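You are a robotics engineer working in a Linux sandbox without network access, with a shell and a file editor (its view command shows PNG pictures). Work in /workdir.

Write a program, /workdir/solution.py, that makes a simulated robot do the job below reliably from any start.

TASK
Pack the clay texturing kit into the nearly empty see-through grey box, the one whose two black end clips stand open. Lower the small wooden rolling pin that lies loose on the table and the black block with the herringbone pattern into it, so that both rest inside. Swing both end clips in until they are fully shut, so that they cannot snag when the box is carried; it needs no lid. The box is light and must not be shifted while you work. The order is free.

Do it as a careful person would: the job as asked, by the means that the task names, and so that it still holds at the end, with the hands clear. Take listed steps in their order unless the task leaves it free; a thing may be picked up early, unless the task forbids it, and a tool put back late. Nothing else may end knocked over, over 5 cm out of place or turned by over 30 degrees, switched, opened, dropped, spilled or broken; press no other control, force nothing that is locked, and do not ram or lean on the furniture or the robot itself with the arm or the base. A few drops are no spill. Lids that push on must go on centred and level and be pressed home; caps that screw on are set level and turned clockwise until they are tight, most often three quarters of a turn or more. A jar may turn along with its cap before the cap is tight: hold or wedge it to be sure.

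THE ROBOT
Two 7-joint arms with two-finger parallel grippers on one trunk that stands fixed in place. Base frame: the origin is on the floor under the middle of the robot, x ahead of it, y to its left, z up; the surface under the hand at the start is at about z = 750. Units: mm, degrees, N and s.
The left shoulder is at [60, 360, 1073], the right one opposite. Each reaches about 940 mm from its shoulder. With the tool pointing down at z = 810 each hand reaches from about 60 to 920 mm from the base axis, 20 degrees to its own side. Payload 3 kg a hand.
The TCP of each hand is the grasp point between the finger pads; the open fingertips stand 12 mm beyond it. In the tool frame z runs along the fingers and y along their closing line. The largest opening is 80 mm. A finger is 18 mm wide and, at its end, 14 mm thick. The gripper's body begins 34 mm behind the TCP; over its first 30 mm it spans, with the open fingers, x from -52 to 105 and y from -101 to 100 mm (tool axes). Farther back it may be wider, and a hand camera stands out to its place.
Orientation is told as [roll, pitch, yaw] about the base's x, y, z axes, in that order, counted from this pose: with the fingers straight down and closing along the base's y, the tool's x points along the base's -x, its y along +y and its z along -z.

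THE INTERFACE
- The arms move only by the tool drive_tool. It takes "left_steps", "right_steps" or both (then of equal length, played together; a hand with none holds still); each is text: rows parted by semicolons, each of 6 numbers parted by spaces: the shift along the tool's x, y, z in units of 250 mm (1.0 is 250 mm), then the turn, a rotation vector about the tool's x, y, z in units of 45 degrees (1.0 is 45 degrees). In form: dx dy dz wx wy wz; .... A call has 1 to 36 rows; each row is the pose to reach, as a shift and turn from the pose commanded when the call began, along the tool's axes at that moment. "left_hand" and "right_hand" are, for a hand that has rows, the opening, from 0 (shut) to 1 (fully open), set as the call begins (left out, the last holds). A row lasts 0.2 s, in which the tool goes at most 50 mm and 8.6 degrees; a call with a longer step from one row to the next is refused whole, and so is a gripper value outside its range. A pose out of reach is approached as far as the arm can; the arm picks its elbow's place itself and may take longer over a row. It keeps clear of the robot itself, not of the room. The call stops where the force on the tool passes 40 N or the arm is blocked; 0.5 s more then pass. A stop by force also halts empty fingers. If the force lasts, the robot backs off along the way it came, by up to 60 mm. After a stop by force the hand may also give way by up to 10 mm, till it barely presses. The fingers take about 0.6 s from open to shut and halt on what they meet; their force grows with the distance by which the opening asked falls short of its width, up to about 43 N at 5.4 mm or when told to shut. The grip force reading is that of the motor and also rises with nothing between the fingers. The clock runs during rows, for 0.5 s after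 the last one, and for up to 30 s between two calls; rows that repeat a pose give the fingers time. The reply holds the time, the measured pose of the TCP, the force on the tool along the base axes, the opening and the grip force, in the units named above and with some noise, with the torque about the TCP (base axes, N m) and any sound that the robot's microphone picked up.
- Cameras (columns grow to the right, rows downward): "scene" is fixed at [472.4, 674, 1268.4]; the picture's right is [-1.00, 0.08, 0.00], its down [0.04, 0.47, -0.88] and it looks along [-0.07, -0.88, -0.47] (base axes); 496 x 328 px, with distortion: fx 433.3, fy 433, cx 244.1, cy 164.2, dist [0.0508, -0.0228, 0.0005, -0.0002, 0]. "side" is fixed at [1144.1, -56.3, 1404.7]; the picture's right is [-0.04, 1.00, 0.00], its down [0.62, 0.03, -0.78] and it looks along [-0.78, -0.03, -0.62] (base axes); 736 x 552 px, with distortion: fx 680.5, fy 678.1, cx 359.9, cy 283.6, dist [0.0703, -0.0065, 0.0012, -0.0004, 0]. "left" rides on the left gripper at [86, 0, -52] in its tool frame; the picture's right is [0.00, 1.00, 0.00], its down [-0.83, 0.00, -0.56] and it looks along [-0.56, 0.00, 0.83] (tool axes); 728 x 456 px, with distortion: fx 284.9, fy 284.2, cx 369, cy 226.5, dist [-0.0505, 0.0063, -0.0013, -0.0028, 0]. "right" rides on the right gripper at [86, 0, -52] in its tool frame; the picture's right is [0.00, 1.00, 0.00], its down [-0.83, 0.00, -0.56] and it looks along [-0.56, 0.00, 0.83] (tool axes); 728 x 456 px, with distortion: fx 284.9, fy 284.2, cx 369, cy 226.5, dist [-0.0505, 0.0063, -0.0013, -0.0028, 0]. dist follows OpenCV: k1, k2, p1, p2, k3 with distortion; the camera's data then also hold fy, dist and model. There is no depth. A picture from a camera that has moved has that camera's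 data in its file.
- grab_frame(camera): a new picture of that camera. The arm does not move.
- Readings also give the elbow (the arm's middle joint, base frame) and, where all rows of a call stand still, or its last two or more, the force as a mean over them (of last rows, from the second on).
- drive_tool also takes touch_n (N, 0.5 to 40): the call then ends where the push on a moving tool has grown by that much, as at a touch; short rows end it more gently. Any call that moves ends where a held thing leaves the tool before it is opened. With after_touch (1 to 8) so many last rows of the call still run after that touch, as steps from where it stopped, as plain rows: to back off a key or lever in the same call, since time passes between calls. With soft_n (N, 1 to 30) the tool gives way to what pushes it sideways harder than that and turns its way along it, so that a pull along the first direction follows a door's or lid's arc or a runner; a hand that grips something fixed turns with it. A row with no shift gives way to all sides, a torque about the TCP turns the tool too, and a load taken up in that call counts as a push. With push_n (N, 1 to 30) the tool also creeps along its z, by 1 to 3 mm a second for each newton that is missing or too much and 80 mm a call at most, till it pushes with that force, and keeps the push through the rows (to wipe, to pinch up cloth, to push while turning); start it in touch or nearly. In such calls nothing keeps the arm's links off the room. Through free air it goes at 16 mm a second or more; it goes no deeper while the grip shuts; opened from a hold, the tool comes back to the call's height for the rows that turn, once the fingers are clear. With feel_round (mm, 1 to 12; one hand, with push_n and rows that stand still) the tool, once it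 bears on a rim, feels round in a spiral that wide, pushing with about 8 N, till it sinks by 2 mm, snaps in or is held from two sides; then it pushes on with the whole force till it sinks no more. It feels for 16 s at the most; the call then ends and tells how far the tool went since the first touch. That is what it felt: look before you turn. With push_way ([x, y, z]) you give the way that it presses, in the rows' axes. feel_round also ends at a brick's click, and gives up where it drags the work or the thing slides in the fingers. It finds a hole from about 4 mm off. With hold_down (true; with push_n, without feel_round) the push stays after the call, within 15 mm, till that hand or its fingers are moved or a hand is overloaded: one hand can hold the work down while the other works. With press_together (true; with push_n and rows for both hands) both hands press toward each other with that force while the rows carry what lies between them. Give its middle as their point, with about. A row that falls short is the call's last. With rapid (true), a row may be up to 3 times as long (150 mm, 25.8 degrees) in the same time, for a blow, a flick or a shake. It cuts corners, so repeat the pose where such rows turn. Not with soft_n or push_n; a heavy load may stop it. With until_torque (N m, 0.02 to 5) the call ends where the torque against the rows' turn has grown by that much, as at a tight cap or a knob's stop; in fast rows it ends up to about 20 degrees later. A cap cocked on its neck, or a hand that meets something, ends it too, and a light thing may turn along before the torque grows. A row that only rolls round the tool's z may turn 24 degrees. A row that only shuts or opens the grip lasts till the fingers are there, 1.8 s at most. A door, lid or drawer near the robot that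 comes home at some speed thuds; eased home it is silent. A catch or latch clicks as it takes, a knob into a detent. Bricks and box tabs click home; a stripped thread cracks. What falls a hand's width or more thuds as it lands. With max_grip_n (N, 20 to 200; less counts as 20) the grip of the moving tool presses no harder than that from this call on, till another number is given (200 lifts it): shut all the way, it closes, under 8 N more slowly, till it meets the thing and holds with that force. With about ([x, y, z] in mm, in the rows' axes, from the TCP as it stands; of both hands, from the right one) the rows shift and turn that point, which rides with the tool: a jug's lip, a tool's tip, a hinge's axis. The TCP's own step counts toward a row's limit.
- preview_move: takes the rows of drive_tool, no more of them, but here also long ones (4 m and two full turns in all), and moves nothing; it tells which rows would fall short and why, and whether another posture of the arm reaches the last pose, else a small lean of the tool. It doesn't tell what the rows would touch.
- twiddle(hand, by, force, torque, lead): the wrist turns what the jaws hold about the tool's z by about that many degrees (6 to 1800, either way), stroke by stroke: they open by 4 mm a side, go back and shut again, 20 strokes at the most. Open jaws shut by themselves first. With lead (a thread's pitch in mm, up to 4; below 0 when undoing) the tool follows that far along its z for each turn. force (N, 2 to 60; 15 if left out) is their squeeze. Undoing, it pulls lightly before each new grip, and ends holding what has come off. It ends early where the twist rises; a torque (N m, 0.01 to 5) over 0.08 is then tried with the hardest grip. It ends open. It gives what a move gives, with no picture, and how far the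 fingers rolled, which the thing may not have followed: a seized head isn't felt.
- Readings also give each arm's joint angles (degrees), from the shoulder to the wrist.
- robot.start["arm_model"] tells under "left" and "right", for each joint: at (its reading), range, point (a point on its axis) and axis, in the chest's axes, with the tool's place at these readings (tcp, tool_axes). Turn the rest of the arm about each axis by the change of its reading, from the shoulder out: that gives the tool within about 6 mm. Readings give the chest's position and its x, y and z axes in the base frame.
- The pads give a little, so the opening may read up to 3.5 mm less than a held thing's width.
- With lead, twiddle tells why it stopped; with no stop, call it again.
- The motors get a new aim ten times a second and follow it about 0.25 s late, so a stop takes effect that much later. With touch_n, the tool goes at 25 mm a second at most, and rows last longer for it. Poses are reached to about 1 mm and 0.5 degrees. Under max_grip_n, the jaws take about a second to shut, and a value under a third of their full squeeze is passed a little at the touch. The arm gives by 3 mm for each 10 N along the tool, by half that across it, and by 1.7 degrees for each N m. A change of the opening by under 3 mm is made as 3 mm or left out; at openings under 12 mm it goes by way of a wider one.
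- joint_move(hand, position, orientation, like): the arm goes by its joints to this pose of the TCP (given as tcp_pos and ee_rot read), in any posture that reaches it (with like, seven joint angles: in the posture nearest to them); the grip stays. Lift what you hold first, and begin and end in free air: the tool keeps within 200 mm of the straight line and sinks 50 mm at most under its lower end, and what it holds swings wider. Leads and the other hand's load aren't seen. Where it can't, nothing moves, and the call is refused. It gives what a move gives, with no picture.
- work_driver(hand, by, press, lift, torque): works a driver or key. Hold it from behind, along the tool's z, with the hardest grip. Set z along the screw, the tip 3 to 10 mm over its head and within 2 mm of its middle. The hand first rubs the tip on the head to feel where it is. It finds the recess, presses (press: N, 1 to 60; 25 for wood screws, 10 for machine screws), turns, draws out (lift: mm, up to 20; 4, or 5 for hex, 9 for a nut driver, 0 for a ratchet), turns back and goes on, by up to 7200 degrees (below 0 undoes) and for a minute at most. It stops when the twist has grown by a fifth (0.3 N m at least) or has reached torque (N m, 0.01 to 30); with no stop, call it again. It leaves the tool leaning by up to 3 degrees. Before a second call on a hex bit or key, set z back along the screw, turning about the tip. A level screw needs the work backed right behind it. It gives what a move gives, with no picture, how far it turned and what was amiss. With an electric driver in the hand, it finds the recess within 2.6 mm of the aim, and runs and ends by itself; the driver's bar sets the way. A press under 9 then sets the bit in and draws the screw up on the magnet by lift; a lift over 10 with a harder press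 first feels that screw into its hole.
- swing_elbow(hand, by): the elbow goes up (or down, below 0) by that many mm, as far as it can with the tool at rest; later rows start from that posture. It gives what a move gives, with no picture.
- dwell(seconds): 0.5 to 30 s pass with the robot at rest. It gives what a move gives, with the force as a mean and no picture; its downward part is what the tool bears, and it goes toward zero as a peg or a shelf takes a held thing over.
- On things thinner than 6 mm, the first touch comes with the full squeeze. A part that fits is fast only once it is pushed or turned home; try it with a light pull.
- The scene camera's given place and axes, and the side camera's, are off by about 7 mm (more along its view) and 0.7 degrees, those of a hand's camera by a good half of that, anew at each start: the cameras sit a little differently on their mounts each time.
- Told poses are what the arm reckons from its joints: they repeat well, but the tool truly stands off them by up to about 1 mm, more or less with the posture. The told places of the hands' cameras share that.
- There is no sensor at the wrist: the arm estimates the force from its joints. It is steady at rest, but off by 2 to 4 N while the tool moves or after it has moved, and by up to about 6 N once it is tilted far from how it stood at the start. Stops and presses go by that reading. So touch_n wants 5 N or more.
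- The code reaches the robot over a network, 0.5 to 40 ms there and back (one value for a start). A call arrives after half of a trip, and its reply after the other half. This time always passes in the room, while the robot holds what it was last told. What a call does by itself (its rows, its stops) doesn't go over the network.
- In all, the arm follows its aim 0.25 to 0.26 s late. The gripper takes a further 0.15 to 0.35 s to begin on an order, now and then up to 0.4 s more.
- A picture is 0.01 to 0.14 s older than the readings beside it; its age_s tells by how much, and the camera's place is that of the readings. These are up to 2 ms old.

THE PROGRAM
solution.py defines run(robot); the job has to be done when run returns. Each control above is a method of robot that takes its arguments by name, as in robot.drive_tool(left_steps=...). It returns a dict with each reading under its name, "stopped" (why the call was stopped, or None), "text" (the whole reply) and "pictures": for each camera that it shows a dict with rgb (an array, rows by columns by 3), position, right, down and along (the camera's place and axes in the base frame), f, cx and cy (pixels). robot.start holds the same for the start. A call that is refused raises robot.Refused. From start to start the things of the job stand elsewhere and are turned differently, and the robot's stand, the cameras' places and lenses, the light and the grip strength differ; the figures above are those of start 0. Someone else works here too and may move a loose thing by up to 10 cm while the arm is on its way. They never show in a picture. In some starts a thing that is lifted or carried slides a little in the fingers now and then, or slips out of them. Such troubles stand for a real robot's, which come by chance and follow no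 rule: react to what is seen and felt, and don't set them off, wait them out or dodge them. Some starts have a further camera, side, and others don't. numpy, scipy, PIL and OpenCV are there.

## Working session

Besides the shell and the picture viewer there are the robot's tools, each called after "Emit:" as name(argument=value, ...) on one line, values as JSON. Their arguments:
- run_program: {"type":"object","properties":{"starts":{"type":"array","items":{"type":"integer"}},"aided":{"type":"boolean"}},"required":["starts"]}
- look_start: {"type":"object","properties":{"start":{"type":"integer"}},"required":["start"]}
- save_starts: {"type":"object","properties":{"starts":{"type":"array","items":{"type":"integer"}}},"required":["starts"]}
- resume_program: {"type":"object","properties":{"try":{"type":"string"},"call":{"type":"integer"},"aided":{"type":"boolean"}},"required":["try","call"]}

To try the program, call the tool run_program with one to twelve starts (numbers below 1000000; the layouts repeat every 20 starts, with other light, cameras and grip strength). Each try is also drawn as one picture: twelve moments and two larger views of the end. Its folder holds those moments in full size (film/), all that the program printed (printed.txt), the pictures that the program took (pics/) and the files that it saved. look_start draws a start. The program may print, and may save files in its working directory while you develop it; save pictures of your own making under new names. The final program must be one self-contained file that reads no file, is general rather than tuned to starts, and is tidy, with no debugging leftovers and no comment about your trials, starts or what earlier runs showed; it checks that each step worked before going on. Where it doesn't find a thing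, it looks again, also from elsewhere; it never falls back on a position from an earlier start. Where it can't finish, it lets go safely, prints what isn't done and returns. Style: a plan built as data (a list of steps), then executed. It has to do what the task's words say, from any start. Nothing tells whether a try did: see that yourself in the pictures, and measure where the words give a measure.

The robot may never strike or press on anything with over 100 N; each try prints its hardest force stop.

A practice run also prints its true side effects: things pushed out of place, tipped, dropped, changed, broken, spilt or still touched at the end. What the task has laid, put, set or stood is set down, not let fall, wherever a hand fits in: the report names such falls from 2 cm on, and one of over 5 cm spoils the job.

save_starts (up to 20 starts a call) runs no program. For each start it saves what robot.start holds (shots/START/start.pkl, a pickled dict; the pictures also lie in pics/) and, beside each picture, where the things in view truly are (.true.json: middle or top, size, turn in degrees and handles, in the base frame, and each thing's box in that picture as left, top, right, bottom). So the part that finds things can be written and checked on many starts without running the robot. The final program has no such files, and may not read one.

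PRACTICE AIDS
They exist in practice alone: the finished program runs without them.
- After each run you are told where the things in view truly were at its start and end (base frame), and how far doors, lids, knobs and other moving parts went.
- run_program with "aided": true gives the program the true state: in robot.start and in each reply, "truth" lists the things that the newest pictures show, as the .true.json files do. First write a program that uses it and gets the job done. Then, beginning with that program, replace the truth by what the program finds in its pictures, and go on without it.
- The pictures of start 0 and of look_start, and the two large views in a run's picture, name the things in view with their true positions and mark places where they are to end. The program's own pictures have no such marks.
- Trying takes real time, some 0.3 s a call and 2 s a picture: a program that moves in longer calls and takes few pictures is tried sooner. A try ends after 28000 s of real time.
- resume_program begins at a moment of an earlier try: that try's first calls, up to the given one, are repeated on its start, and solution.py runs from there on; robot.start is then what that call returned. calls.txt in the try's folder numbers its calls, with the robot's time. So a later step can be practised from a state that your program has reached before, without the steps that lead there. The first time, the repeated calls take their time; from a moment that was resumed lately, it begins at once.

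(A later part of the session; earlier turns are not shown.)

```bash
cd /workdir; cat > summ.py <<'E'
import pickle,json,glob,sys
for s in map(int,sys.argv[1:]):
    d=pickle.load(open(f'shots/{s}/start.pkl','rb'))
    T={}
    for f in glob.glob(f'shots/{s}/pics/*.true.json'):
        j=json.load(open(f))
        for t in j['things']:
            T[t['name']]=t
    g=lambda n:(T[n]['centre'],T[n].get('yaw',T[n].get('now'))) if n in T else None
    print(s,''.join(k[:2] for k in d['pictures']),g('spares box'),g('black pattern block'),g('thick wooden roller'),g('spares box front clip')[1],[d['pictures'][c]['position'].round().tolist() for c in ('scene','side') if c in d['pictures']])
E
python3 summ.py $(seq 0 19)
python3 -c "
import pickle,cv2,numpy as np
for cam,sz in (('scene',(496,328)),('side',(496,372))):
    ims=[]
    for s in range(20):
        d=pickle.load(open(f'shots/{s}/start.pkl','rb'))
        if cam in d['pictures']: im=cv2.resize(d['pictures'][cam]['rgb'][:,:,::-1],sz)
        else: im=np.zeros((sz[1],sz[0],3),np.uint8)
        cv2.putText(im,str(s),(5,25),0,0.8,(0,0,255),2); ims.append(im)
    cv2.imwrite(f'pics/m_{cam}.png',np.vstack([np.hstack(ims[i*4:i*4+4]) for i in range(5)]))
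"
```

```text
0 scrilesi ([500.0, 50.0, 791.0], 0.0) ([520.0, -250.0, 786.0], -90.0) ([690.0, -175.0, 766.0], -90.0) 60.4 [[472.0, 674.0, 1268.0], [1144.0, -56.0, 1405.0]]
1 scrilesi ([650.0, 50.0, 791.0], 0.0) ([670.0, -250.0, 786.0], -90.0) ([840.0, -175.0, 766.0], -90.0) 60.4 [[573.0, -801.0, 1193.0], [1241.0, -2.0, 1458.0]]
2 scrilesi ([600.0, 0.0, 791.0], 0.0) ([620.0, -300.0, 786.0], -90.0) ([790.0, -225.0, 766.0], -90.0) 60.4 [[552.0, -856.0, 1141.0], [1195.0, 280.0, 1355.0]]
3 scrilesi ([500.0, 50.0, 791.0], 0.0) ([520.0, -250.0, 786.0], -90.0) ([690.0, -175.0, 766.0], -90.0) 60.4 [[135.0, -721.0, 1134.0], [989.0, -26.0, 1535.0]]
4 scrilesi ([450.0, 50.0, 791.0], 0.0) ([470.0, -250.0, 786.0], -90.0) ([640.0, -175.0, 766.0], -90.0) 60.4 [[56.0, 596.0, 1225.0], [326.0, -628.0, 1473.0]]
5 scrilesi ([600.0, 50.0, 791.0], 0.0) ([620.0, -250.0, 786.0], -90.0) ([790.0, -175.0, 766.0], -90.0) 60.4 [[302.0, 636.0, 1263.0], [1159.0, -311.0, 1408.0]]
6 scrilesi ([600.0, -50.0, 791.0], 0.0) ([620.0, -350.0, 786.0], -90.0) ([790.0, -275.0, 766.0], -90.0) 60.4 [[562.0, -868.0, 1267.0], [1085.0, -155.0, 1573.0]]
7 scrilesi ([650.0, 0.0, 791.0], 0.0) ([670.0, -300.0, 786.0], -90.0) ([840.0, -225.0, 766.0], -90.0) 60.4 [[552.0, -840.0, 1213.0], [1296.0, -298.0, 1338.0]]
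8 scrilesi ([600.0, 150.0, 791.0], 0.0) ([620.0, -150.0, 786.0], -90.0) ([790.0, -75.0, 766.0], -90.0) 60.4 [[1270.0, -169.0, 1228.0], [968.0, 388.0, 1527.0]]
9 scrilesi ([550.0, 150.0, 791.0], 0.0) ([570.0, -150.0, 786.0], -90.0) ([740.0, -75.0, 766.0], -90.0) 60.4 [[1266.0, 217.0, 1255.0], [840.0, 628.0, 1457.0]]
10 scrilesi ([450.0, 100.0, 791.0], 0.0) ([470.0, -200.0, 786.0], -90.0) ([640.0, -125.0, 766.0], -90.0) 60.4 [[1106.0, -294.0, 1235.0], [196.0, 614.0, 1400.0]]
11 scrilesi ([600.0, 0.0, 791.0], 0.0) ([620.0, -300.0, 786.0], -90.0) ([790.0, -225.0, 766.0], -90.0) 60.4 [[303.0, -796.0, 1198.0], [600.0, 574.0, 1390.0]]
12 scrilesi ([600.0, 150.0, 791.0], 0.0) ([620.0, -150.0, 786.0], -90.0) ([790.0, -75.0, 766.0], -90.0) 60.4 [[526.0, -693.0, 1186.0], [860.0, 466.0, 1550.0]]
13 scrilesi ([500.0, 100.0, 791.0], 0.0) ([520.0, -200.0, 786.0], -90.0) ([690.0, -125.0, 766.0], -90.0) 60.4 [[254.0, -714.0, 1140.0], [678.0, 526.0, 1473.0]]
14 scrilesi ([600.0, 0.0, 791.0], 0.0) ([620.0, -300.0, 786.0], -90.0) ([790.0, -225.0, 766.0], -90.0) 60.4 [[373.0, -820.0, 1200.0], [545.0, 566.0, 1405.0]]
15 scrilesi ([500.0, 0.0, 791.0], 0.0) ([520.0, -300.0, 786.0], -90.0) ([690.0, -225.0, 766.0], -90.0) 60.4 [[335.0, -857.0, 1123.0], [964.0, -53.0, 1591.0]]
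16 scrilesi ([450.0, 0.0, 791.0], 0.0) ([470.0, -300.0, 786.0], -90.0) ([640.0, -225.0, 766.0], -90.0) 60.4 [[441.0, -901.0, 1078.0], [555.0, 680.0, 1353.0]]
17 scrilesi ([500.0, 50.0, 791.0], 0.0) ([520.0, -250.0, 786.0], -90.0) ([690.0, -175.0, 766.0], -90.0) 60.4 [[332.0, -817.0, 1072.0], [819.0, -381.0, 1566.0]]
18 scrilesi ([650.0, -50.0, 791.0], 0.0) ([670.0, -350.0, 786.0], -90.0) ([840.0, -275.0, 766.0], -90.0) 60.4 [[294.0, -789.0, 1268.0], [764.0, -591.0, 1597.0]]
19 scrilesi ([600.0, 50.0, 791.0], 0.0) ([620.0, -250.0, 786.0], -90.0) ([790.0, -175.0, 766.0], -90.0) 60.4 [[365.0, -781.0, 1145.0], [970.0, -452.0, 1499.0]]
```

View /workdir/pics/m_scene.png

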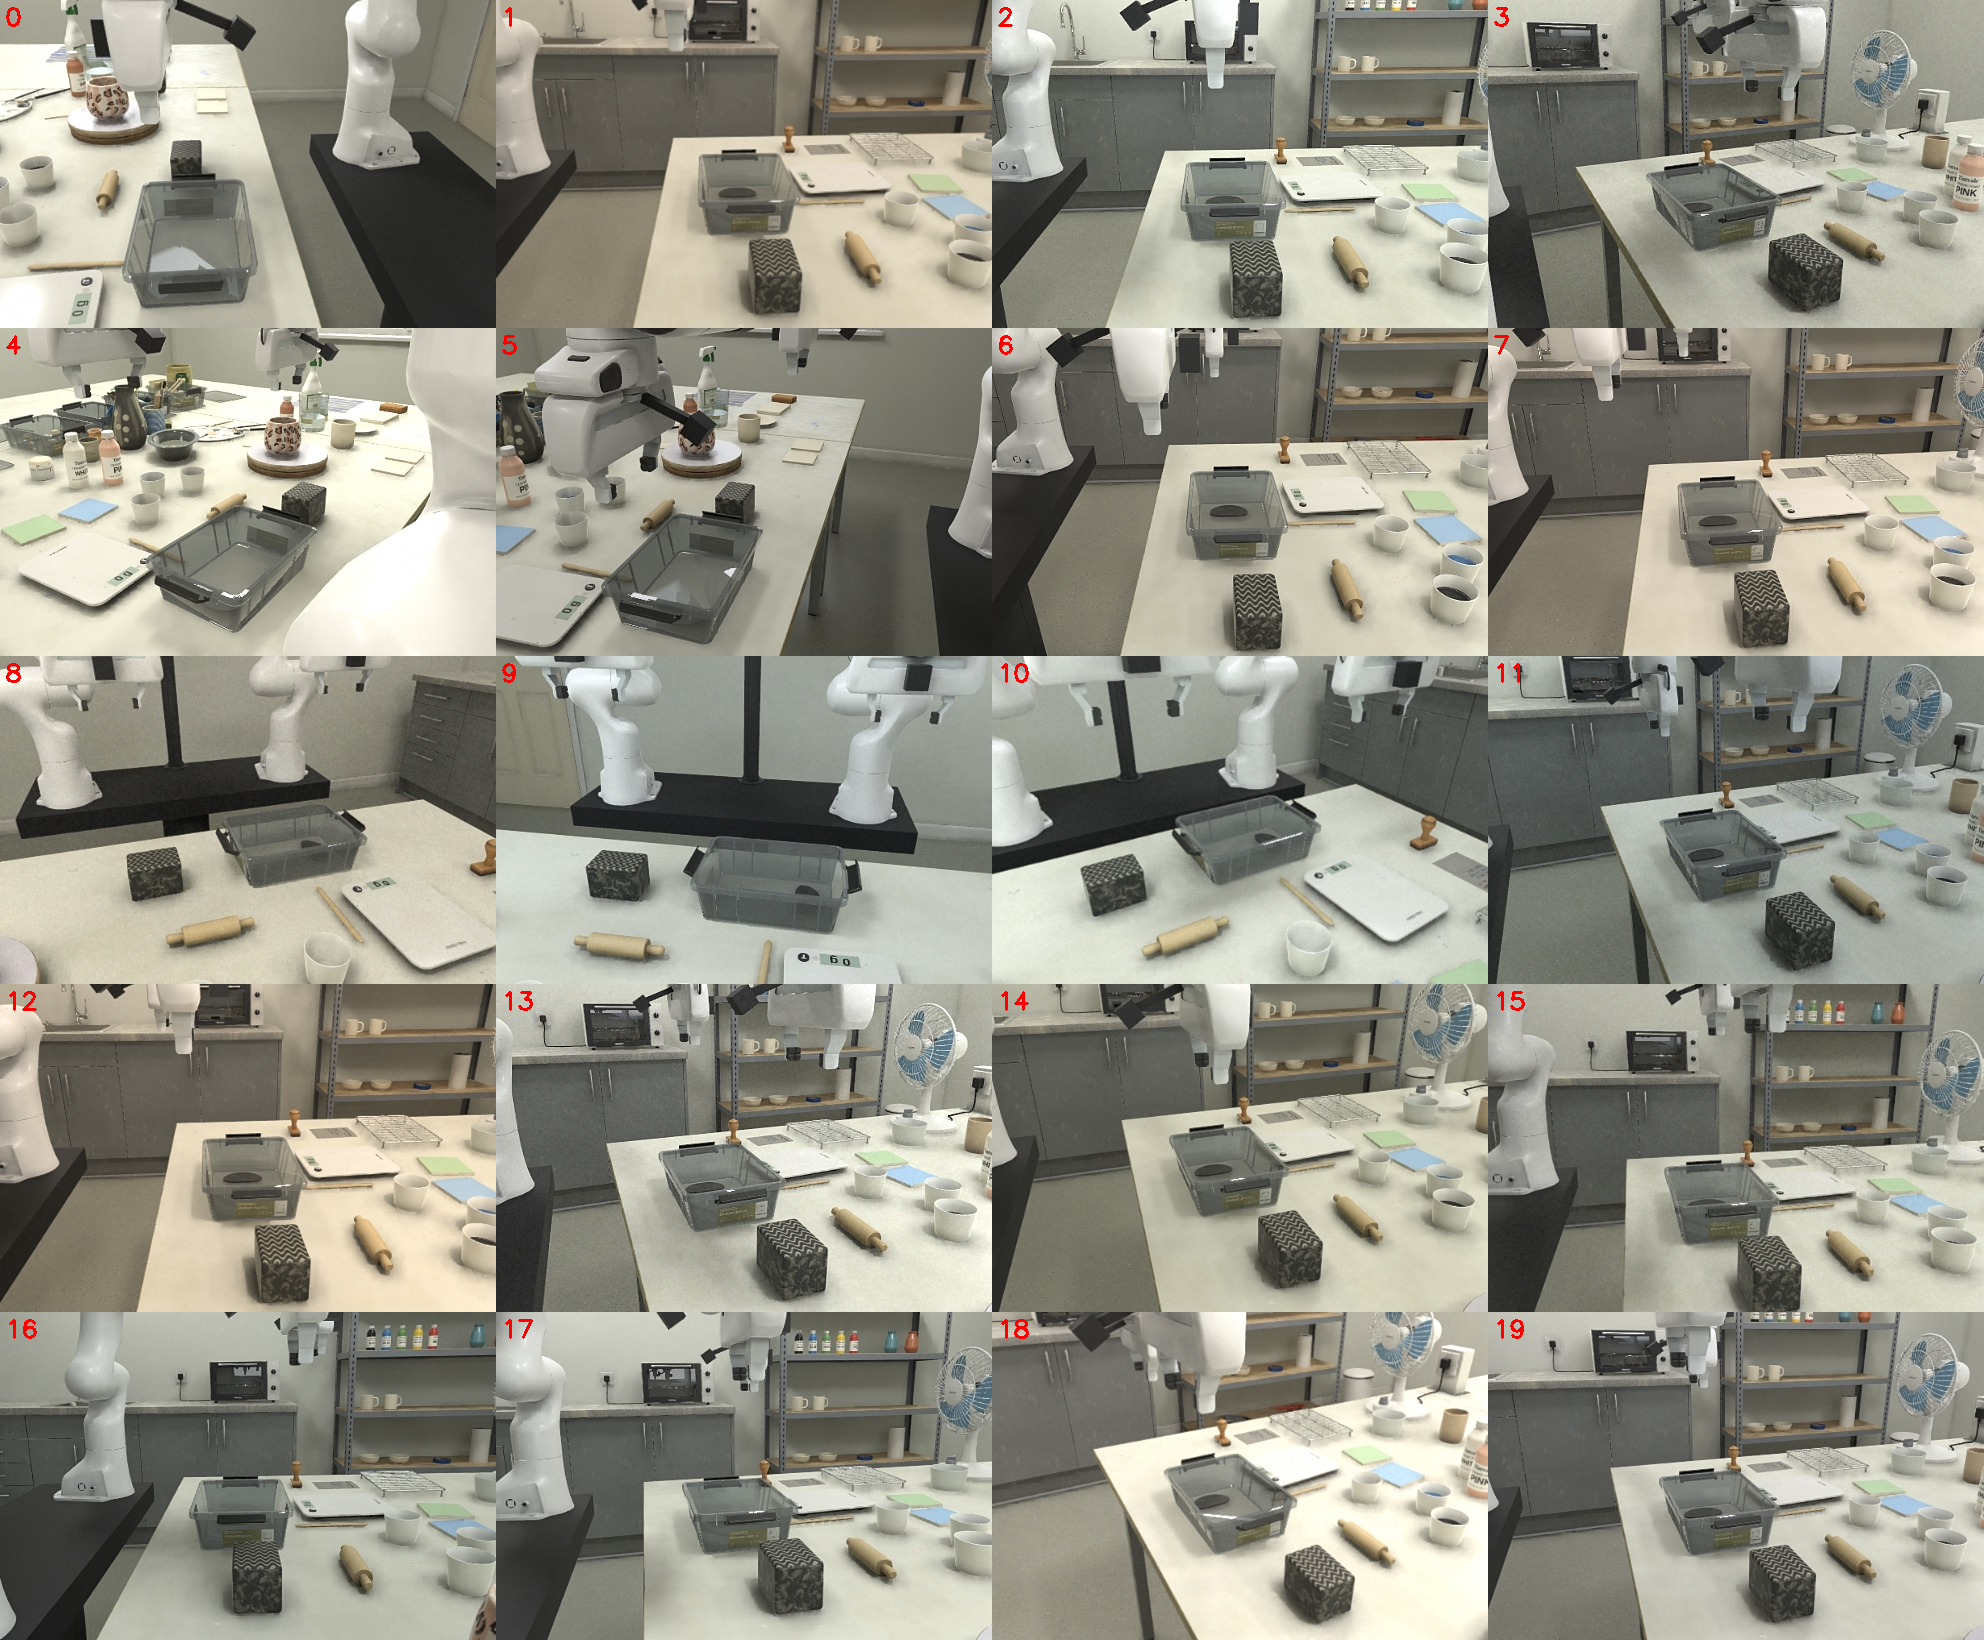

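View /workdir/pics/m_side.png

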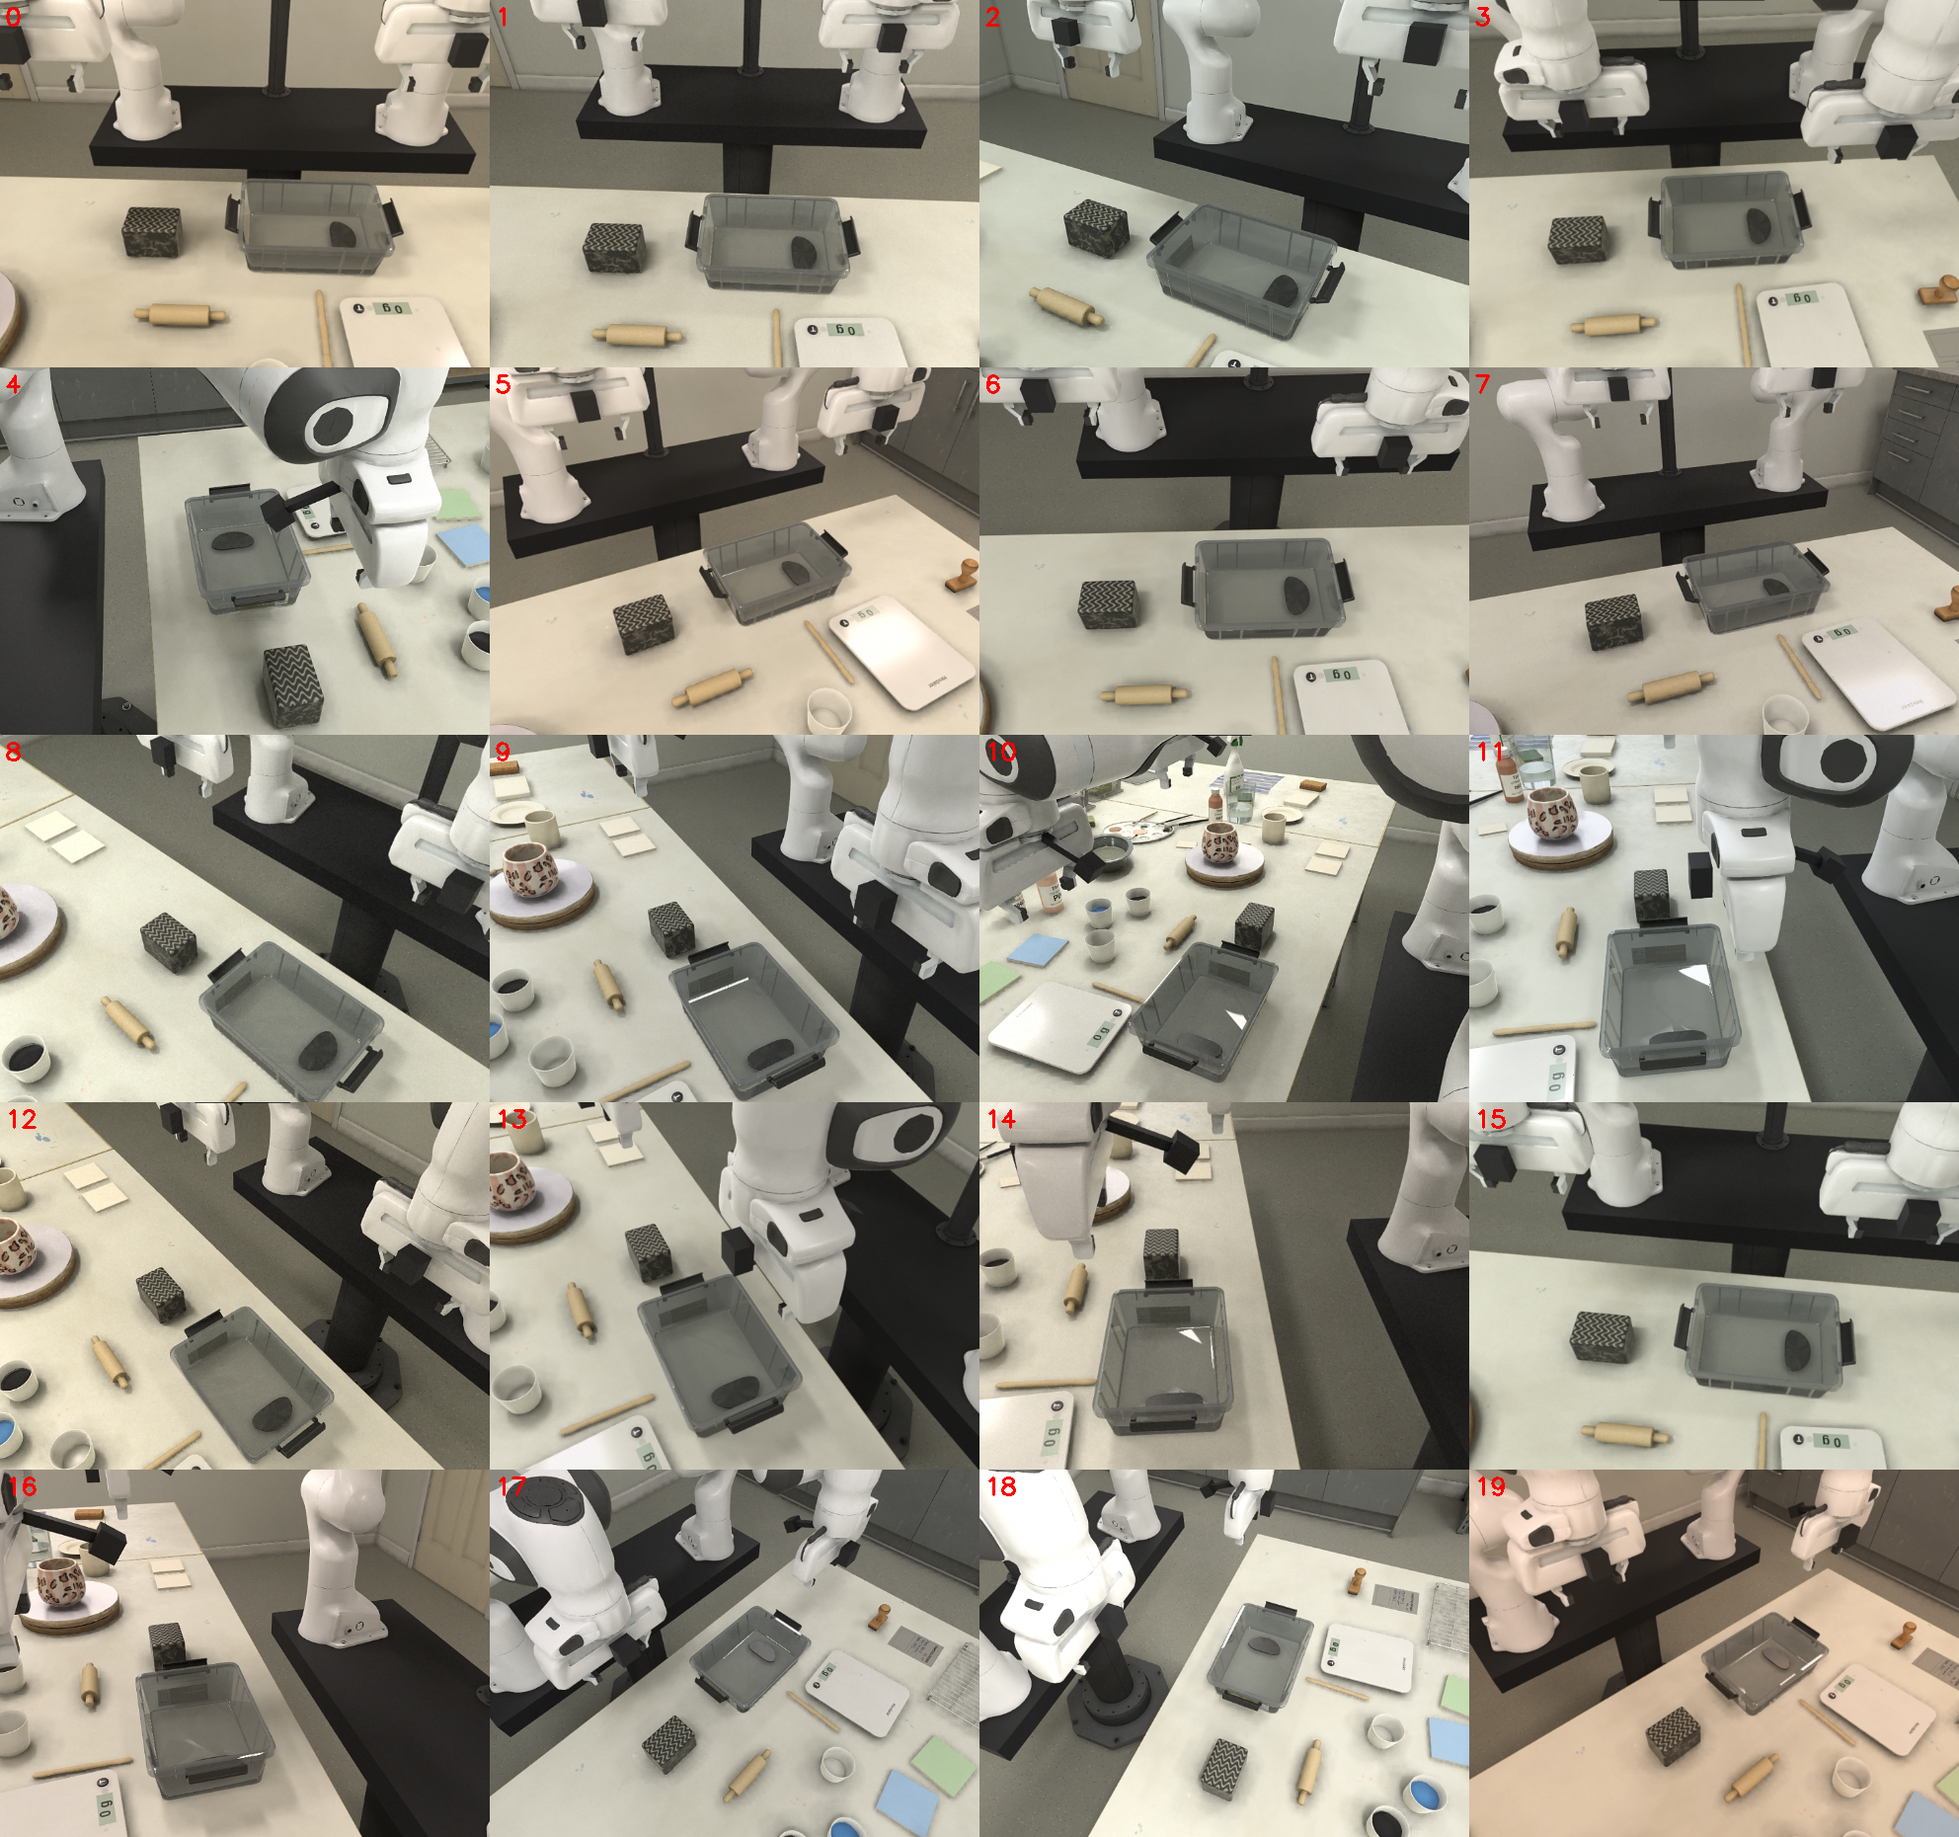

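```bash
cd /workdir; python3 -c "
import pickle,cv2,numpy as np,json
ims=[]
for s,cam in ((0,'side'),(1,'side'),(2,'side'),(5,'side'),(9,'scene'),(15,'side')):
    d=pickle.load(open(f'shots/{s}/start.pkl','rb'))
    j=json.load(open(f'shots/{s}/pics/000_{cam}.true.json'))
    for t in j['things']:
        if 'clip' in t['name'] and 'box' in t:
            b=t['box']; cx=(b[0]+b[2])//2; cy=(b[1]+b[3])//2
            im=d['pictures'][cam]['rgb'][cy-45:cy+45,cx-45:cx+45,::-1]
            im=(255*(im/255.)**0.6).astype(np.uint8)
            ims.append(cv2.resize(im,(450,450),interpolation=cv2.INTER_CUBIC))
cv2.imwrite('pics/clips.png',np.vstack([np.hstack(ims[i*4:i*4+4]) for i in range(3)]))
"
```

```text
(no output)
```

View /workdir/pics/clips.png

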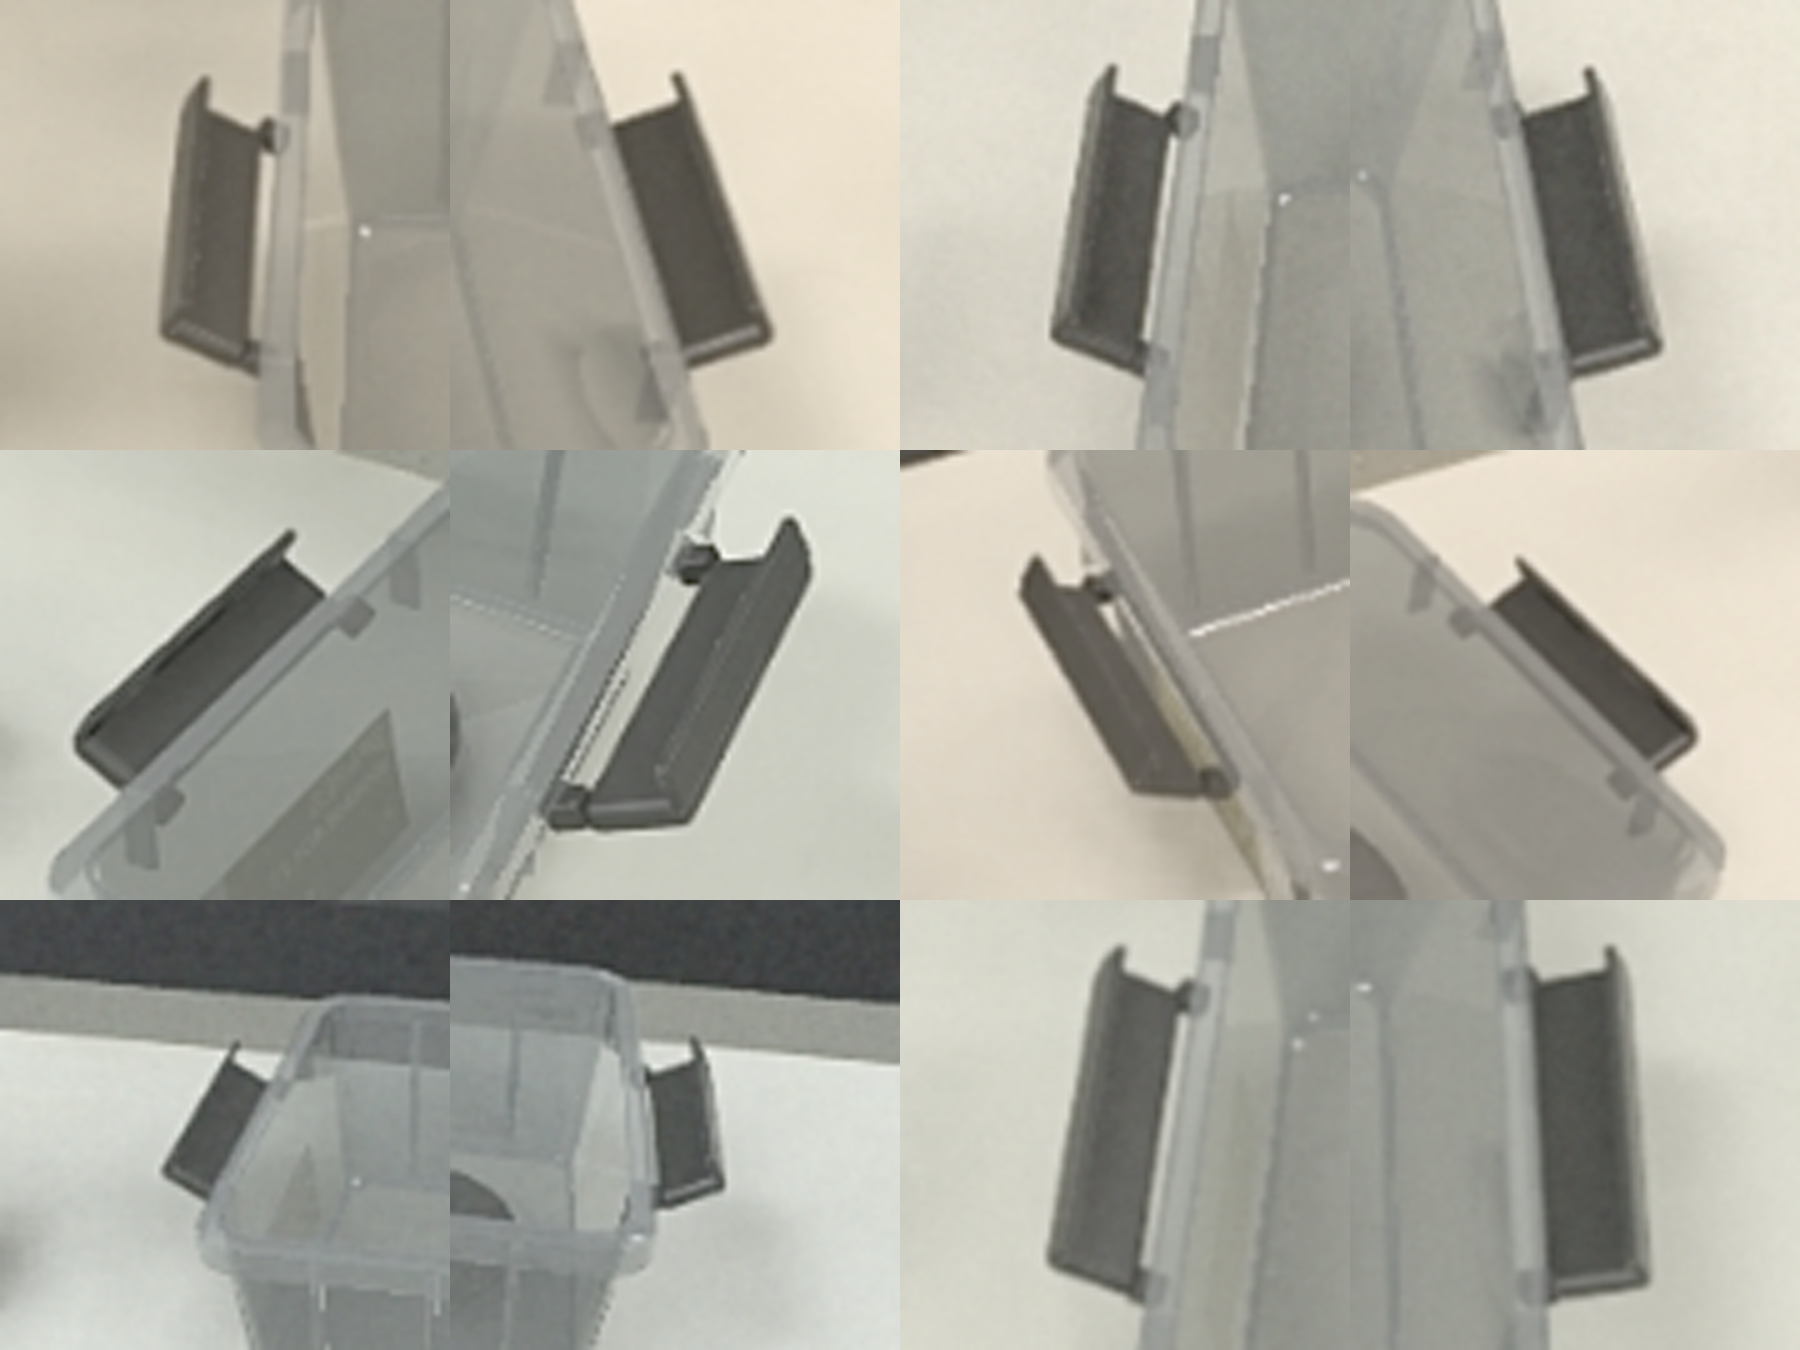

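```bash
cd /workdir; mkdir -p dev; cat > dev/lib.py <<'E'
import math, pickle
import numpy as np
import cv2
from scipy.spatial.transform import Rotation as Rot

DOWN = np.diag([-1.0, 1.0, -1.0])
def ori(yaw=0.0, tilt=0.0, roll=0.0):
    # tilt>0 lifts the camera side (camera looks more steeply down)
    return Rot.from_euler('z', yaw, degrees=True).as_matrix() @ Rot.from_euler('y', tilt, degrees=True).as_matrix() @ Rot.from_euler('x', roll, degrees=True).as_matrix() @ DOWN

class Arm:
    def __init__(s, robot, side, log):
        s.robot, s.side, s.log = robot, side, log
        s.read(robot.start)
        s.cp, s.cR = s.p.copy(), s.R.copy()
    def read(s, r):
        s.r = r
        s.p = np.array(r[s.side + '_tcp_pos'], float)
        s.R = Rot.from_euler('xyz', r[s.side + '_ee_rot'], degrees=True).as_matrix() @ DOWN
        s.f = np.array(r[s.side + '_ft_force']); s.open = r[s.side + '_opening']
    def rows(s, p, R, step=45, turn=8, hold=0):
        d = s.cR.T @ (np.asarray(p, float) - s.cp)
        w = Rot.from_matrix(s.cR.T @ R).as_rotvec(degrees=True)
        n = max(1, math.ceil(np.linalg.norm(d) / step), math.ceil(np.linalg.norm(w) / turn))
        rows = [np.r_[d / 250, w / 45] * (i + 1) / n for i in range(n)]
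        return rows + [rows[-1]] * hold
    def go(s, p=None, R=None, opening=None, step=45, turn=8, hold=1, **kw):
        p = s.cp if p is None else np.asarray(p, float)
        R = s.cR if R is None else R
        rows = s.rows(p, R, step, turn, hold)
        a = {s.side + '_steps': '; '.join(' '.join('%.5f' % v for v in r) for r in rows)}
        if opening is not None: a[s.side + '_hand'] = opening / 80
        r = s.robot.drive_tool(**a, **kw)
        s.read(r)
        if r['stopped']: s.cp, s.cR = s.p.copy(), s.R.copy()
        else: s.cp, s.cR = p.copy(), R.copy()
        print(s.side, 'go', np.round(p, 1), '->', s.p, r[s.side + '_ee_rot'], 'F', s.f, 'open', s.open, r[s.side + '_finger_force'], 'J', r[s.side + '_joint angles'], r['stopped'], list(r.get('pictures', {})), {k: v for k, v in r.items() if 'sound' in k or 'heard' in k})
        return r
    def shot(s, cam=None):
        r = s.robot.grab_frame(camera=cam or s.side)
        s.log.append(r)
        return r
def truth(r, name):
    t = r['truth']
    t = t['things'] if isinstance(t, dict) else t
    for x in t:
        if x['name'] == name: return x
E
cat > dev/e1.py <<'E'
def run(robot):
    log = []
    R = Arm(robot, 'right', log); L = Arm(robot, 'left', log)
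    print(robot.start['truth'])
    c = np.array(truth(robot.start, 'spares box')['centre'], float)
    L.go([450, 450, 1100], ori(0))
    r = R.go([c[0], -150, 1100], ori(0, 34)); print(r['text']); print([k for k in r])
    r = R.shot(); print(r['text']); print([k for k in r])
    R.go([c[0]+60, c[1], 1000], ori(0, 34)); R.shot()
    R.go([c[0]+60, c[1]-140, 900], ori(0, 34)); R.shot()
    R.go([c[0]-50, c[1]-150, 900], ori(0, 0)); R.shot()
    R.go([c[0]-70, c[1]-150, 865], ori(0, -10)); R.shot()
    R.go([c[0], c[1]-100, 900], ori(-90, 0)); R.shot()
    R.go([c[0], c[1]-100, 950], ori(0, 0)); R.shot()
    R.go([c[0], c[1]-150, 900], ori(90, 0)); R.shot(); R.shot('side'); R.shot('scene')
    R.go([c[0], c[1]-200, 900], ori(90, 0)); R.shot()
    R.go([c[0], c[1]-300, 900], ori(90, 0)); R.shot()
    R.go([c[0]+190, c[1]-225, 860], ori(90, 0)); R.shot();  R.shot('side'); R.shot('scene')
    pickle.dump(log, open('log.pkl', 'wb'))
E
cat dev/lib.py dev/e1.py > solution.py
```

```text
(no output)
```

Emit:
run_program(starts=[0], aided=true)

```text
start 0: the program ran to its end; ended at 24 s after 27 calls; force stops 0; side effects: none; picture: runs/002_start0/film.png
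truly, at the start (base frame, mm): thick wooden roller middle [690.0, -175.0, 766.0], turned -90.0 degrees; spares box middle [500.0, 50.0, 791.0], turned 0.0 degrees; black pattern block middle [520.0, -250.0, 786.0], turned -90.0 degrees; spares box front clip middle [500.0, -101.0, 821.0], turned to 60.4 degrees (shut 0.0, open 120.0); spares box back clip middle [500.0, 201.0, 821.0], turned to 60.4 degrees (shut 0.0, open 120.0); black kidney rib middle [490.0, 118.0, 756.0]; kitchen scale tare button middle [668.0, 119.0, 769.0], slid to -0.0 (shut 0.0, open 2.0); leopard spotted pot middle [747.0, -537.0, 845.0], turned -90.0 degrees; kitchen scale middle [750.0, 180.0, 759.0], turned -86.0 degrees; wooden stirring stick middle [700.0, 60.0, 754.0], turned 0.0 degrees; rubber stamp middle [670.0, 430.0, 789.0], turned -90.0 degrees; lilac turntable middle [739.0, -554.0, 782.0], turned to -0.0 degrees (shut 0.0, open 360.0)
truly, at the end (base frame, mm): thick wooden roller middle [690.0, -175.0, 766.0], turned -90.0 degrees; spares box middle [500.0, 50.0, 791.0], turned 0.0 degrees; black pattern block middle [520.0, -250.0, 786.0], turned -90.0 degrees; spares box front clip middle [500.0, -101.0, 821.0], turned to 60.4 degrees (shut 0.0, open 120.0); spares box back clip middle [500.0, 201.0, 821.0], turned to 60.4 degrees (shut 0.0, open 120.0); black paint cup middle [850.0, -230.0, 778.0], turned -90.0 degrees; mixing cup middle [820.0, -30.0, 778.0], turned -90.0 degrees; blue paint cup middle [910.0, -140.0, 778.0], turned -90.0 degrees; wooden stirring stick middle [700.0, 60.0, 754.0], turned 0.0 degrees; kitchen scale tare button middle [668.0, 119.0, 769.0], slid to -0.0 (shut 0.0, open 2.0); painted tile middle [970.0, 20.0, 754.0], turned -82.0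 degrees; leopard spotted pot middle [747.0, -537.0, 845.0], turned -90.0 degrees; black kidney rib middle [490.0, 118.0, 756.0]; kitchen scale middle [750.0, 180.0, 759.0], turned -86.0 degrees; lid middle [1070.0, -140.0, 893.0], turned -70.0 degrees; lilac turntable middle [739.0, -554.0, 782.0], turned to -0.0 degrees (shut 0.0, open 360.0)
truly, parts that move: spares box front clip turns from 0 (shut) to 120 (open) degrees: 60.4 at the start, 60.4 to 60.4 on the way, 60.4 at the end; spares box back clip turns from 0 (shut) to 120 (open) degrees: 60.4 at the start, 60.4 to 60.4 on the way, 60.4 at the end; kitchen scale tare button slides from 0 (shut) to 2 (open) mm: -0 at the start, -0 to -0 on the way, -0 at the end; lilac turntable turns from 0 (shut) to 360 (open) degrees: -0 at the start, -0 to -0 on the way, -0 at the end
, 1099.4]
right_ee_rot: [-0.2, 34.0, 0.1]
right_ft_force: [0.1, 0.0, -0.3]
right_torque: [0.0, 0.06, -0.04]
right_opening: 80.1
right_finger_force: 0.1
right_joint angles: [11.2, 9.1, 9.9, 101.2, 10.3, 101.8, 20.5]
right_elbow: [184.9, -320.8, 1372.2]
right joints allow a turn about the tool's z of: [100.0, -230.0]
chest position: [0.1, 0.0, 1072.9]
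chest axes: [[1.0, 0.0001, -0.0001], [-0.0001, 1.0, 0.0001], [0.0001, -0.0001, 1.0]]
['stopped', 'text', 'clock', 'left_tcp_pos', 'left_ee_rot', 'left_ft_force', 'left_torque', 'left_opening', 'left_finger_force', 'left_joint angles', 'left_elbow', 'right_tcp_pos', 'right_ee_rot', 'right_ft_force', 'right_torque', 'right_opening', 'right_finger_force', 'right_joint angles', 'right_elbow', "right joints allow a turn about the tool's z of", 'chest position', 'chest axes', 'truth', 'pictures']
taken
['stopped', 'text', 'taken', 'truth', 'pictures']
right go [ 560.   50. 1000.] -> [560.   50.7 999.5] [-0.2, 34.1, 0.1] F [-1.2  0.2 -0.7] open 80.1 0.1 J [24.1, 42.7, 14.5, 66.3, 10.0, 99.7, 36.4] None [] {}
right go [560. -90. 900.] -> [560.3 -90.4 899.7] [-0.1, 34.1, 0.1] F [-0.1 -0.8  1. ] open 80.1 0.2 J [15.0, 34.4, 10.6, 94.2, 7.9, 83.2, 22.2] None [] {}
right go [ 450. -100.  900.] -> [450.4 -99.3 900. ] [0.0, 0.0, 0.2] F [-0.9  0.4 -0.9] open 80.1 0.2 J [21.7, 3.7, 11.9, 143.2, -1.4, 33.2, 34.6] None [] {}
right go [ 430. -100.  865.] -> [430.6 -99.5 864.4] [0.1, -10.1, -0.2] F [ 0.4 -1.9  0.2] open 80.1 0.2 J [24.9, 5.7, 8.5, 151.0, -23.2, 16.1, 55.4] None [] {}
right go [500. -50. 900.] -> [500.6 -49.8 899.8] [0.2, 0.1, -90.0] F [-0.2  0.  -1.4] open 80.1 0.0 J [58.9, 14.3, -23.5, 129.5, 9.3, 37.5, 118.6] None [] {}
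right go [500. -50. 950.] -> [500.3 -49.5 949.6] [0.0, -0.1, -0.1] F [-0.8 -1.  -1.1] open 80.1 0.0 J [48.8, 7.9, -13.6, 128.2, 2.5, 44.0, 33.5] None [] {}
right go [ 500. -100.  900.] -> [ 500.5 -100.1  900.1] [-0.2, 0.0, 90.0] F [-0.1  0.1 -0.2] open 80.1 0.1 J [36.8, 9.4, -6.2, 135.1, 1.5, 35.4, -60.5] None [] {}
right go [ 500. -150.  900.] -> [ 500.  -150.1  899.7] [-0.2, 0.0, 89.9] F [ 0.2 -0.9 -0.8] open 80.1 0.1 J [33.6, 6.1, -7.9, 139.9, 1.4, 33.9, -65.3] None [] {}
right go [ 500. -250.  900.] -> [ 500.  -250.1  899.9] [-0.2, 0.0, 89.9] F [-0.6 -1.  -0.1] open 80.1 0.0 J [26.7, 1.4, -12.6, 146.3, 0.5, 32.1, -76.2] None [] {}
right go [ 690. -175.  860.] -> [ 690.3 -174.7  859.1] [-0.1, 0.1, 89.9] F [-0.6  0.1 -1.6] open 80.1 0.1 J [27.2, 34.7, -11.9, 102.6, 9.6, 43.7, -79.5] None [] {}
```

```bash
cd /workdir; ls -R runs/002_start0 | head -80; cat runs/002_start0/calls.txt | cut -c1-200 | head -40; grep -v "^\[{" runs/002_start0/printed.txt | cut -c1-250 | head -50
cat > mont.py <<'E'
import sys,cv2,numpy as np
out,cols,scale=sys.argv[1],int(sys.argv[2]),float(sys.argv[3])
ims=[cv2.imread(f) for f in sys.argv[4:]]
h=max(i.shape[0] for i in ims); w=max(i.shape[1] for i in ims)
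T=[]
for f,i in zip(sys.argv[4:],ims):
    c=np.zeros((h,w,3),np.uint8); c[:i.shape[0],:i.shape[1]]=i
    c=cv2.resize(c,None,fx=scale,fy=scale,interpolation=cv2.INTER_AREA if scale<1 else cv2.INTER_CUBIC)
    cv2.putText(c,f.split('/')[-1][:-4],(4,18),0,0.6,(0,0,255),2); T.append(c)
while len(T)%cols: T.append(np.zeros_like(T[0]))
cv2.imwrite(out,np.vstack([np.hstack(T[i:i+cols]) for i in range(0,len(T),cols)]))
E
python3 mont.py pics/m.png 3 0.9 runs/002_start0/pics/*right.png
```

```text
runs/002_start0:
calls.txt
film
film.png
log.pkl
pics
printed.txt
solution.py

runs/002_start0/film:
00_0s.png
01_6s.png
02_6s.png
03_14s.png
04_14s.png
05_20s.png
06_20s.png
07_20s.png
08_20s.png
09_24s.png
10_24s.png
11_24s.png

runs/002_start0/pics:
000_left.json
000_left.png
000_right.json
000_right.png
000_scene.json
000_scene.png
000_side.json
000_side.png
003_right.json
003_right.png
006_right.json
006_right.png
008_right.json
008_right.png
010_right.json
010_right.png
012_right.json
012_right.png
015_right.json
015_right.png
017_right.json
017_right.png
020_right.json
020_right.png
021_side.json
021_side.png
022_scene.json
022_scene.png
024_right.json
024_right.png
026_right.json
026_right.png
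028_right.json
028_right.png
029_side.json
029_side.png
030_scene.json
030_scene.png
1 2.0 s drive_tool
2 3.7 s drive_tool
3 3.7 s grab_frame
4 5.8 s drive_tool
5 5.9 s grab_frame
6 7.4 s drive_tool
7 7.4 s grab_frame
8 9.2 s drive_tool
9 9.2 s grab_frame
10 10.4 s drive_tool
11 10.4 s grab_frame
12 13.6 s drive_tool
13 13.6 s grab_frame
14 16.8 s drive_tool
15 16.8 s grab_frame
16 19.9 s drive_tool
17 19.9 s grab_frame
18 20.0 s grab_frame
19 20.0 s grab_frame
20 21.2 s drive_tool
21 21.2 s grab_frame
22 22.6 s drive_tool
23 22.6 s grab_frame
24 24.3 s drive_tool
25 24.4 s grab_frame
26 24.4 s grab_frame
27 24.4 s grab_frame
left go [ 450.  450. 1100.] -> [ 449.7  449.9 1100. ] [-0.1, 0.0, 0.0] F [1.7 0.5 0.5] open 80.1 0.2 J [-0.5, -27.8, -11.3, 141.8, -5.7, 65.7, -8.1] None [] {}
right go [ 500. -150. 1100.] -> [ 499.9 -150.  1099.4] [-0.2, 34.0, 0.1] F [ 0.1  0.  -0.3] open 80.1 0.1 J [11.2, 9.1, 9.9, 101.2, 10.3, 101.8, 20.5] None [] {}
clock: 3.7
left_tcp_pos: [449.8, 450.1, 1100.0]
left_ee_rot: [0.0, 0.0, 0.0]
left_ft_force: [1.5, -0.7, 0.1]
left_torque: [0.04, -0.05, 0.16]
left_opening: 80.1
left_finger_force: 0.0
left_joint angles: [-0.5, -27.8, -11.3, 141.8, -5.7, 65.7, -8.1]
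left_elbow: [-16.1, 375.1, 1389.9]
right_tcp_pos: [499.9, -150.0, 1099.4]
right_ee_rot: [-0.2, 34.0, 0.1]
right_ft_force: [0.1, 0.0, -0.3]
right_torque: [0.0, 0.06, -0.04]
right_opening: 80.1
right_finger_force: 0.1
right_joint angles: [11.2, 9.1, 9.9, 101.2, 10.3, 101.8, 20.5]
right_elbow: [184.9, -320.8, 1372.2]
right joints allow a turn about the tool's z of: [100.0, -230.0]
chest position: [0.1, 0.0, 1072.9]
chest axes: [[1.0, 0.0001, -0.0001], [-0.0001, 1.0, 0.0001], [0.0001, -0.0001, 1.0]]
['stopped', 'text', 'clock', 'left_tcp_pos', 'left_ee_rot', 'left_ft_force', 'left_torque', 'left_opening', 'left_finger_force', 'left_joint angles', 'left_elbow', 'right_tcp_pos', 'right_ee_rot', 'right_ft_force', 'right_torque', 'right_opening', 'r
taken
['stopped', 'text', 'taken', 'truth', 'pictures']
right go [ 560.   50. 1000.] -> [560.   50.7 999.5] [-0.2, 34.1, 0.1] F [-1.2  0.2 -0.7] open 80.1 0.1 J [24.1, 42.7, 14.5, 66.3, 10.0, 99.7, 36.4] None [] {}
right go [560. -90. 900.] -> [560.3 -90.4 899.7] [-0.1, 34.1, 0.1] F [-0.1 -0.8  1. ] open 80.1 0.2 J [15.0, 34.4, 10.6, 94.2, 7.9, 83.2, 22.2] None [] {}
right go [ 450. -100.  900.] -> [450.4 -99.3 900. ] [0.0, 0.0, 0.2] F [-0.9  0.4 -0.9] open 80.1 0.2 J [21.7, 3.7, 11.9, 143.2, -1.4, 33.2, 34.6] None [] {}
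right go [ 430. -100.  865.] -> [430.6 -99.5 864.4] [0.1, -10.1, -0.2] F [ 0.4 -1.9  0.2] open 80.1 0.2 J [24.9, 5.7, 8.5, 151.0, -23.2, 16.1, 55.4] None [] {}
right go [500. -50. 900.] -> [500.6 -49.8 899.8] [0.2, 0.1, -90.0] F [-0.2  0.  -1.4] open 80.1 0.0 J [58.9, 14.3, -23.5, 129.5, 9.3, 37.5, 118.6] None [] {}
right go [500. -50. 950.] -> [500.3 -49.5 949.6] [0.0, -0.1, -0.1] F [-0.8 -1.  -1.1] open 80.1 0.0 J [48.8, 7.9, -13.6, 128.2, 2.5, 44.0, 33.5] None [] {}
right go [ 500. -100.  900.] -> [ 500.5 -100.1  900.1] [-0.2, 0.0, 90.0] F [-0.1  0.1 -0.2] open 80.1 0.1 J [36.8, 9.4, -6.2, 135.1, 1.5, 35.4, -60.5] None [] {}
right go [ 500. -150.  900.] -> [ 500.  -150.1  899.7] [-0.2, 0.0, 89.9] F [ 0.2 -0.9 -0.8] open 80.1 0.1 J [33.6, 6.1, -7.9, 139.9, 1.4, 33.9, -65.3] None [] {}
right go [ 500. -250.  900.] -> [ 500.  -250.1  899.9] [-0.2, 0.0, 89.9] F [-0.6 -1.  -0.1] open 80.1 0.0 J [26.7, 1.4, -12.6, 146.3, 0.5, 32.1, -76.2] None [] {}
right go [ 690. -175.  860.] -> [ 690.3 -174.7  859.1] [-0.1, 0.1, 89.9] F [-0.6  0.1 -1.6] open 80.1 0.1 J [27.2, 34.7, -11.9, 102.6, 9.6, 43.7, -79.5] None [] {}
```

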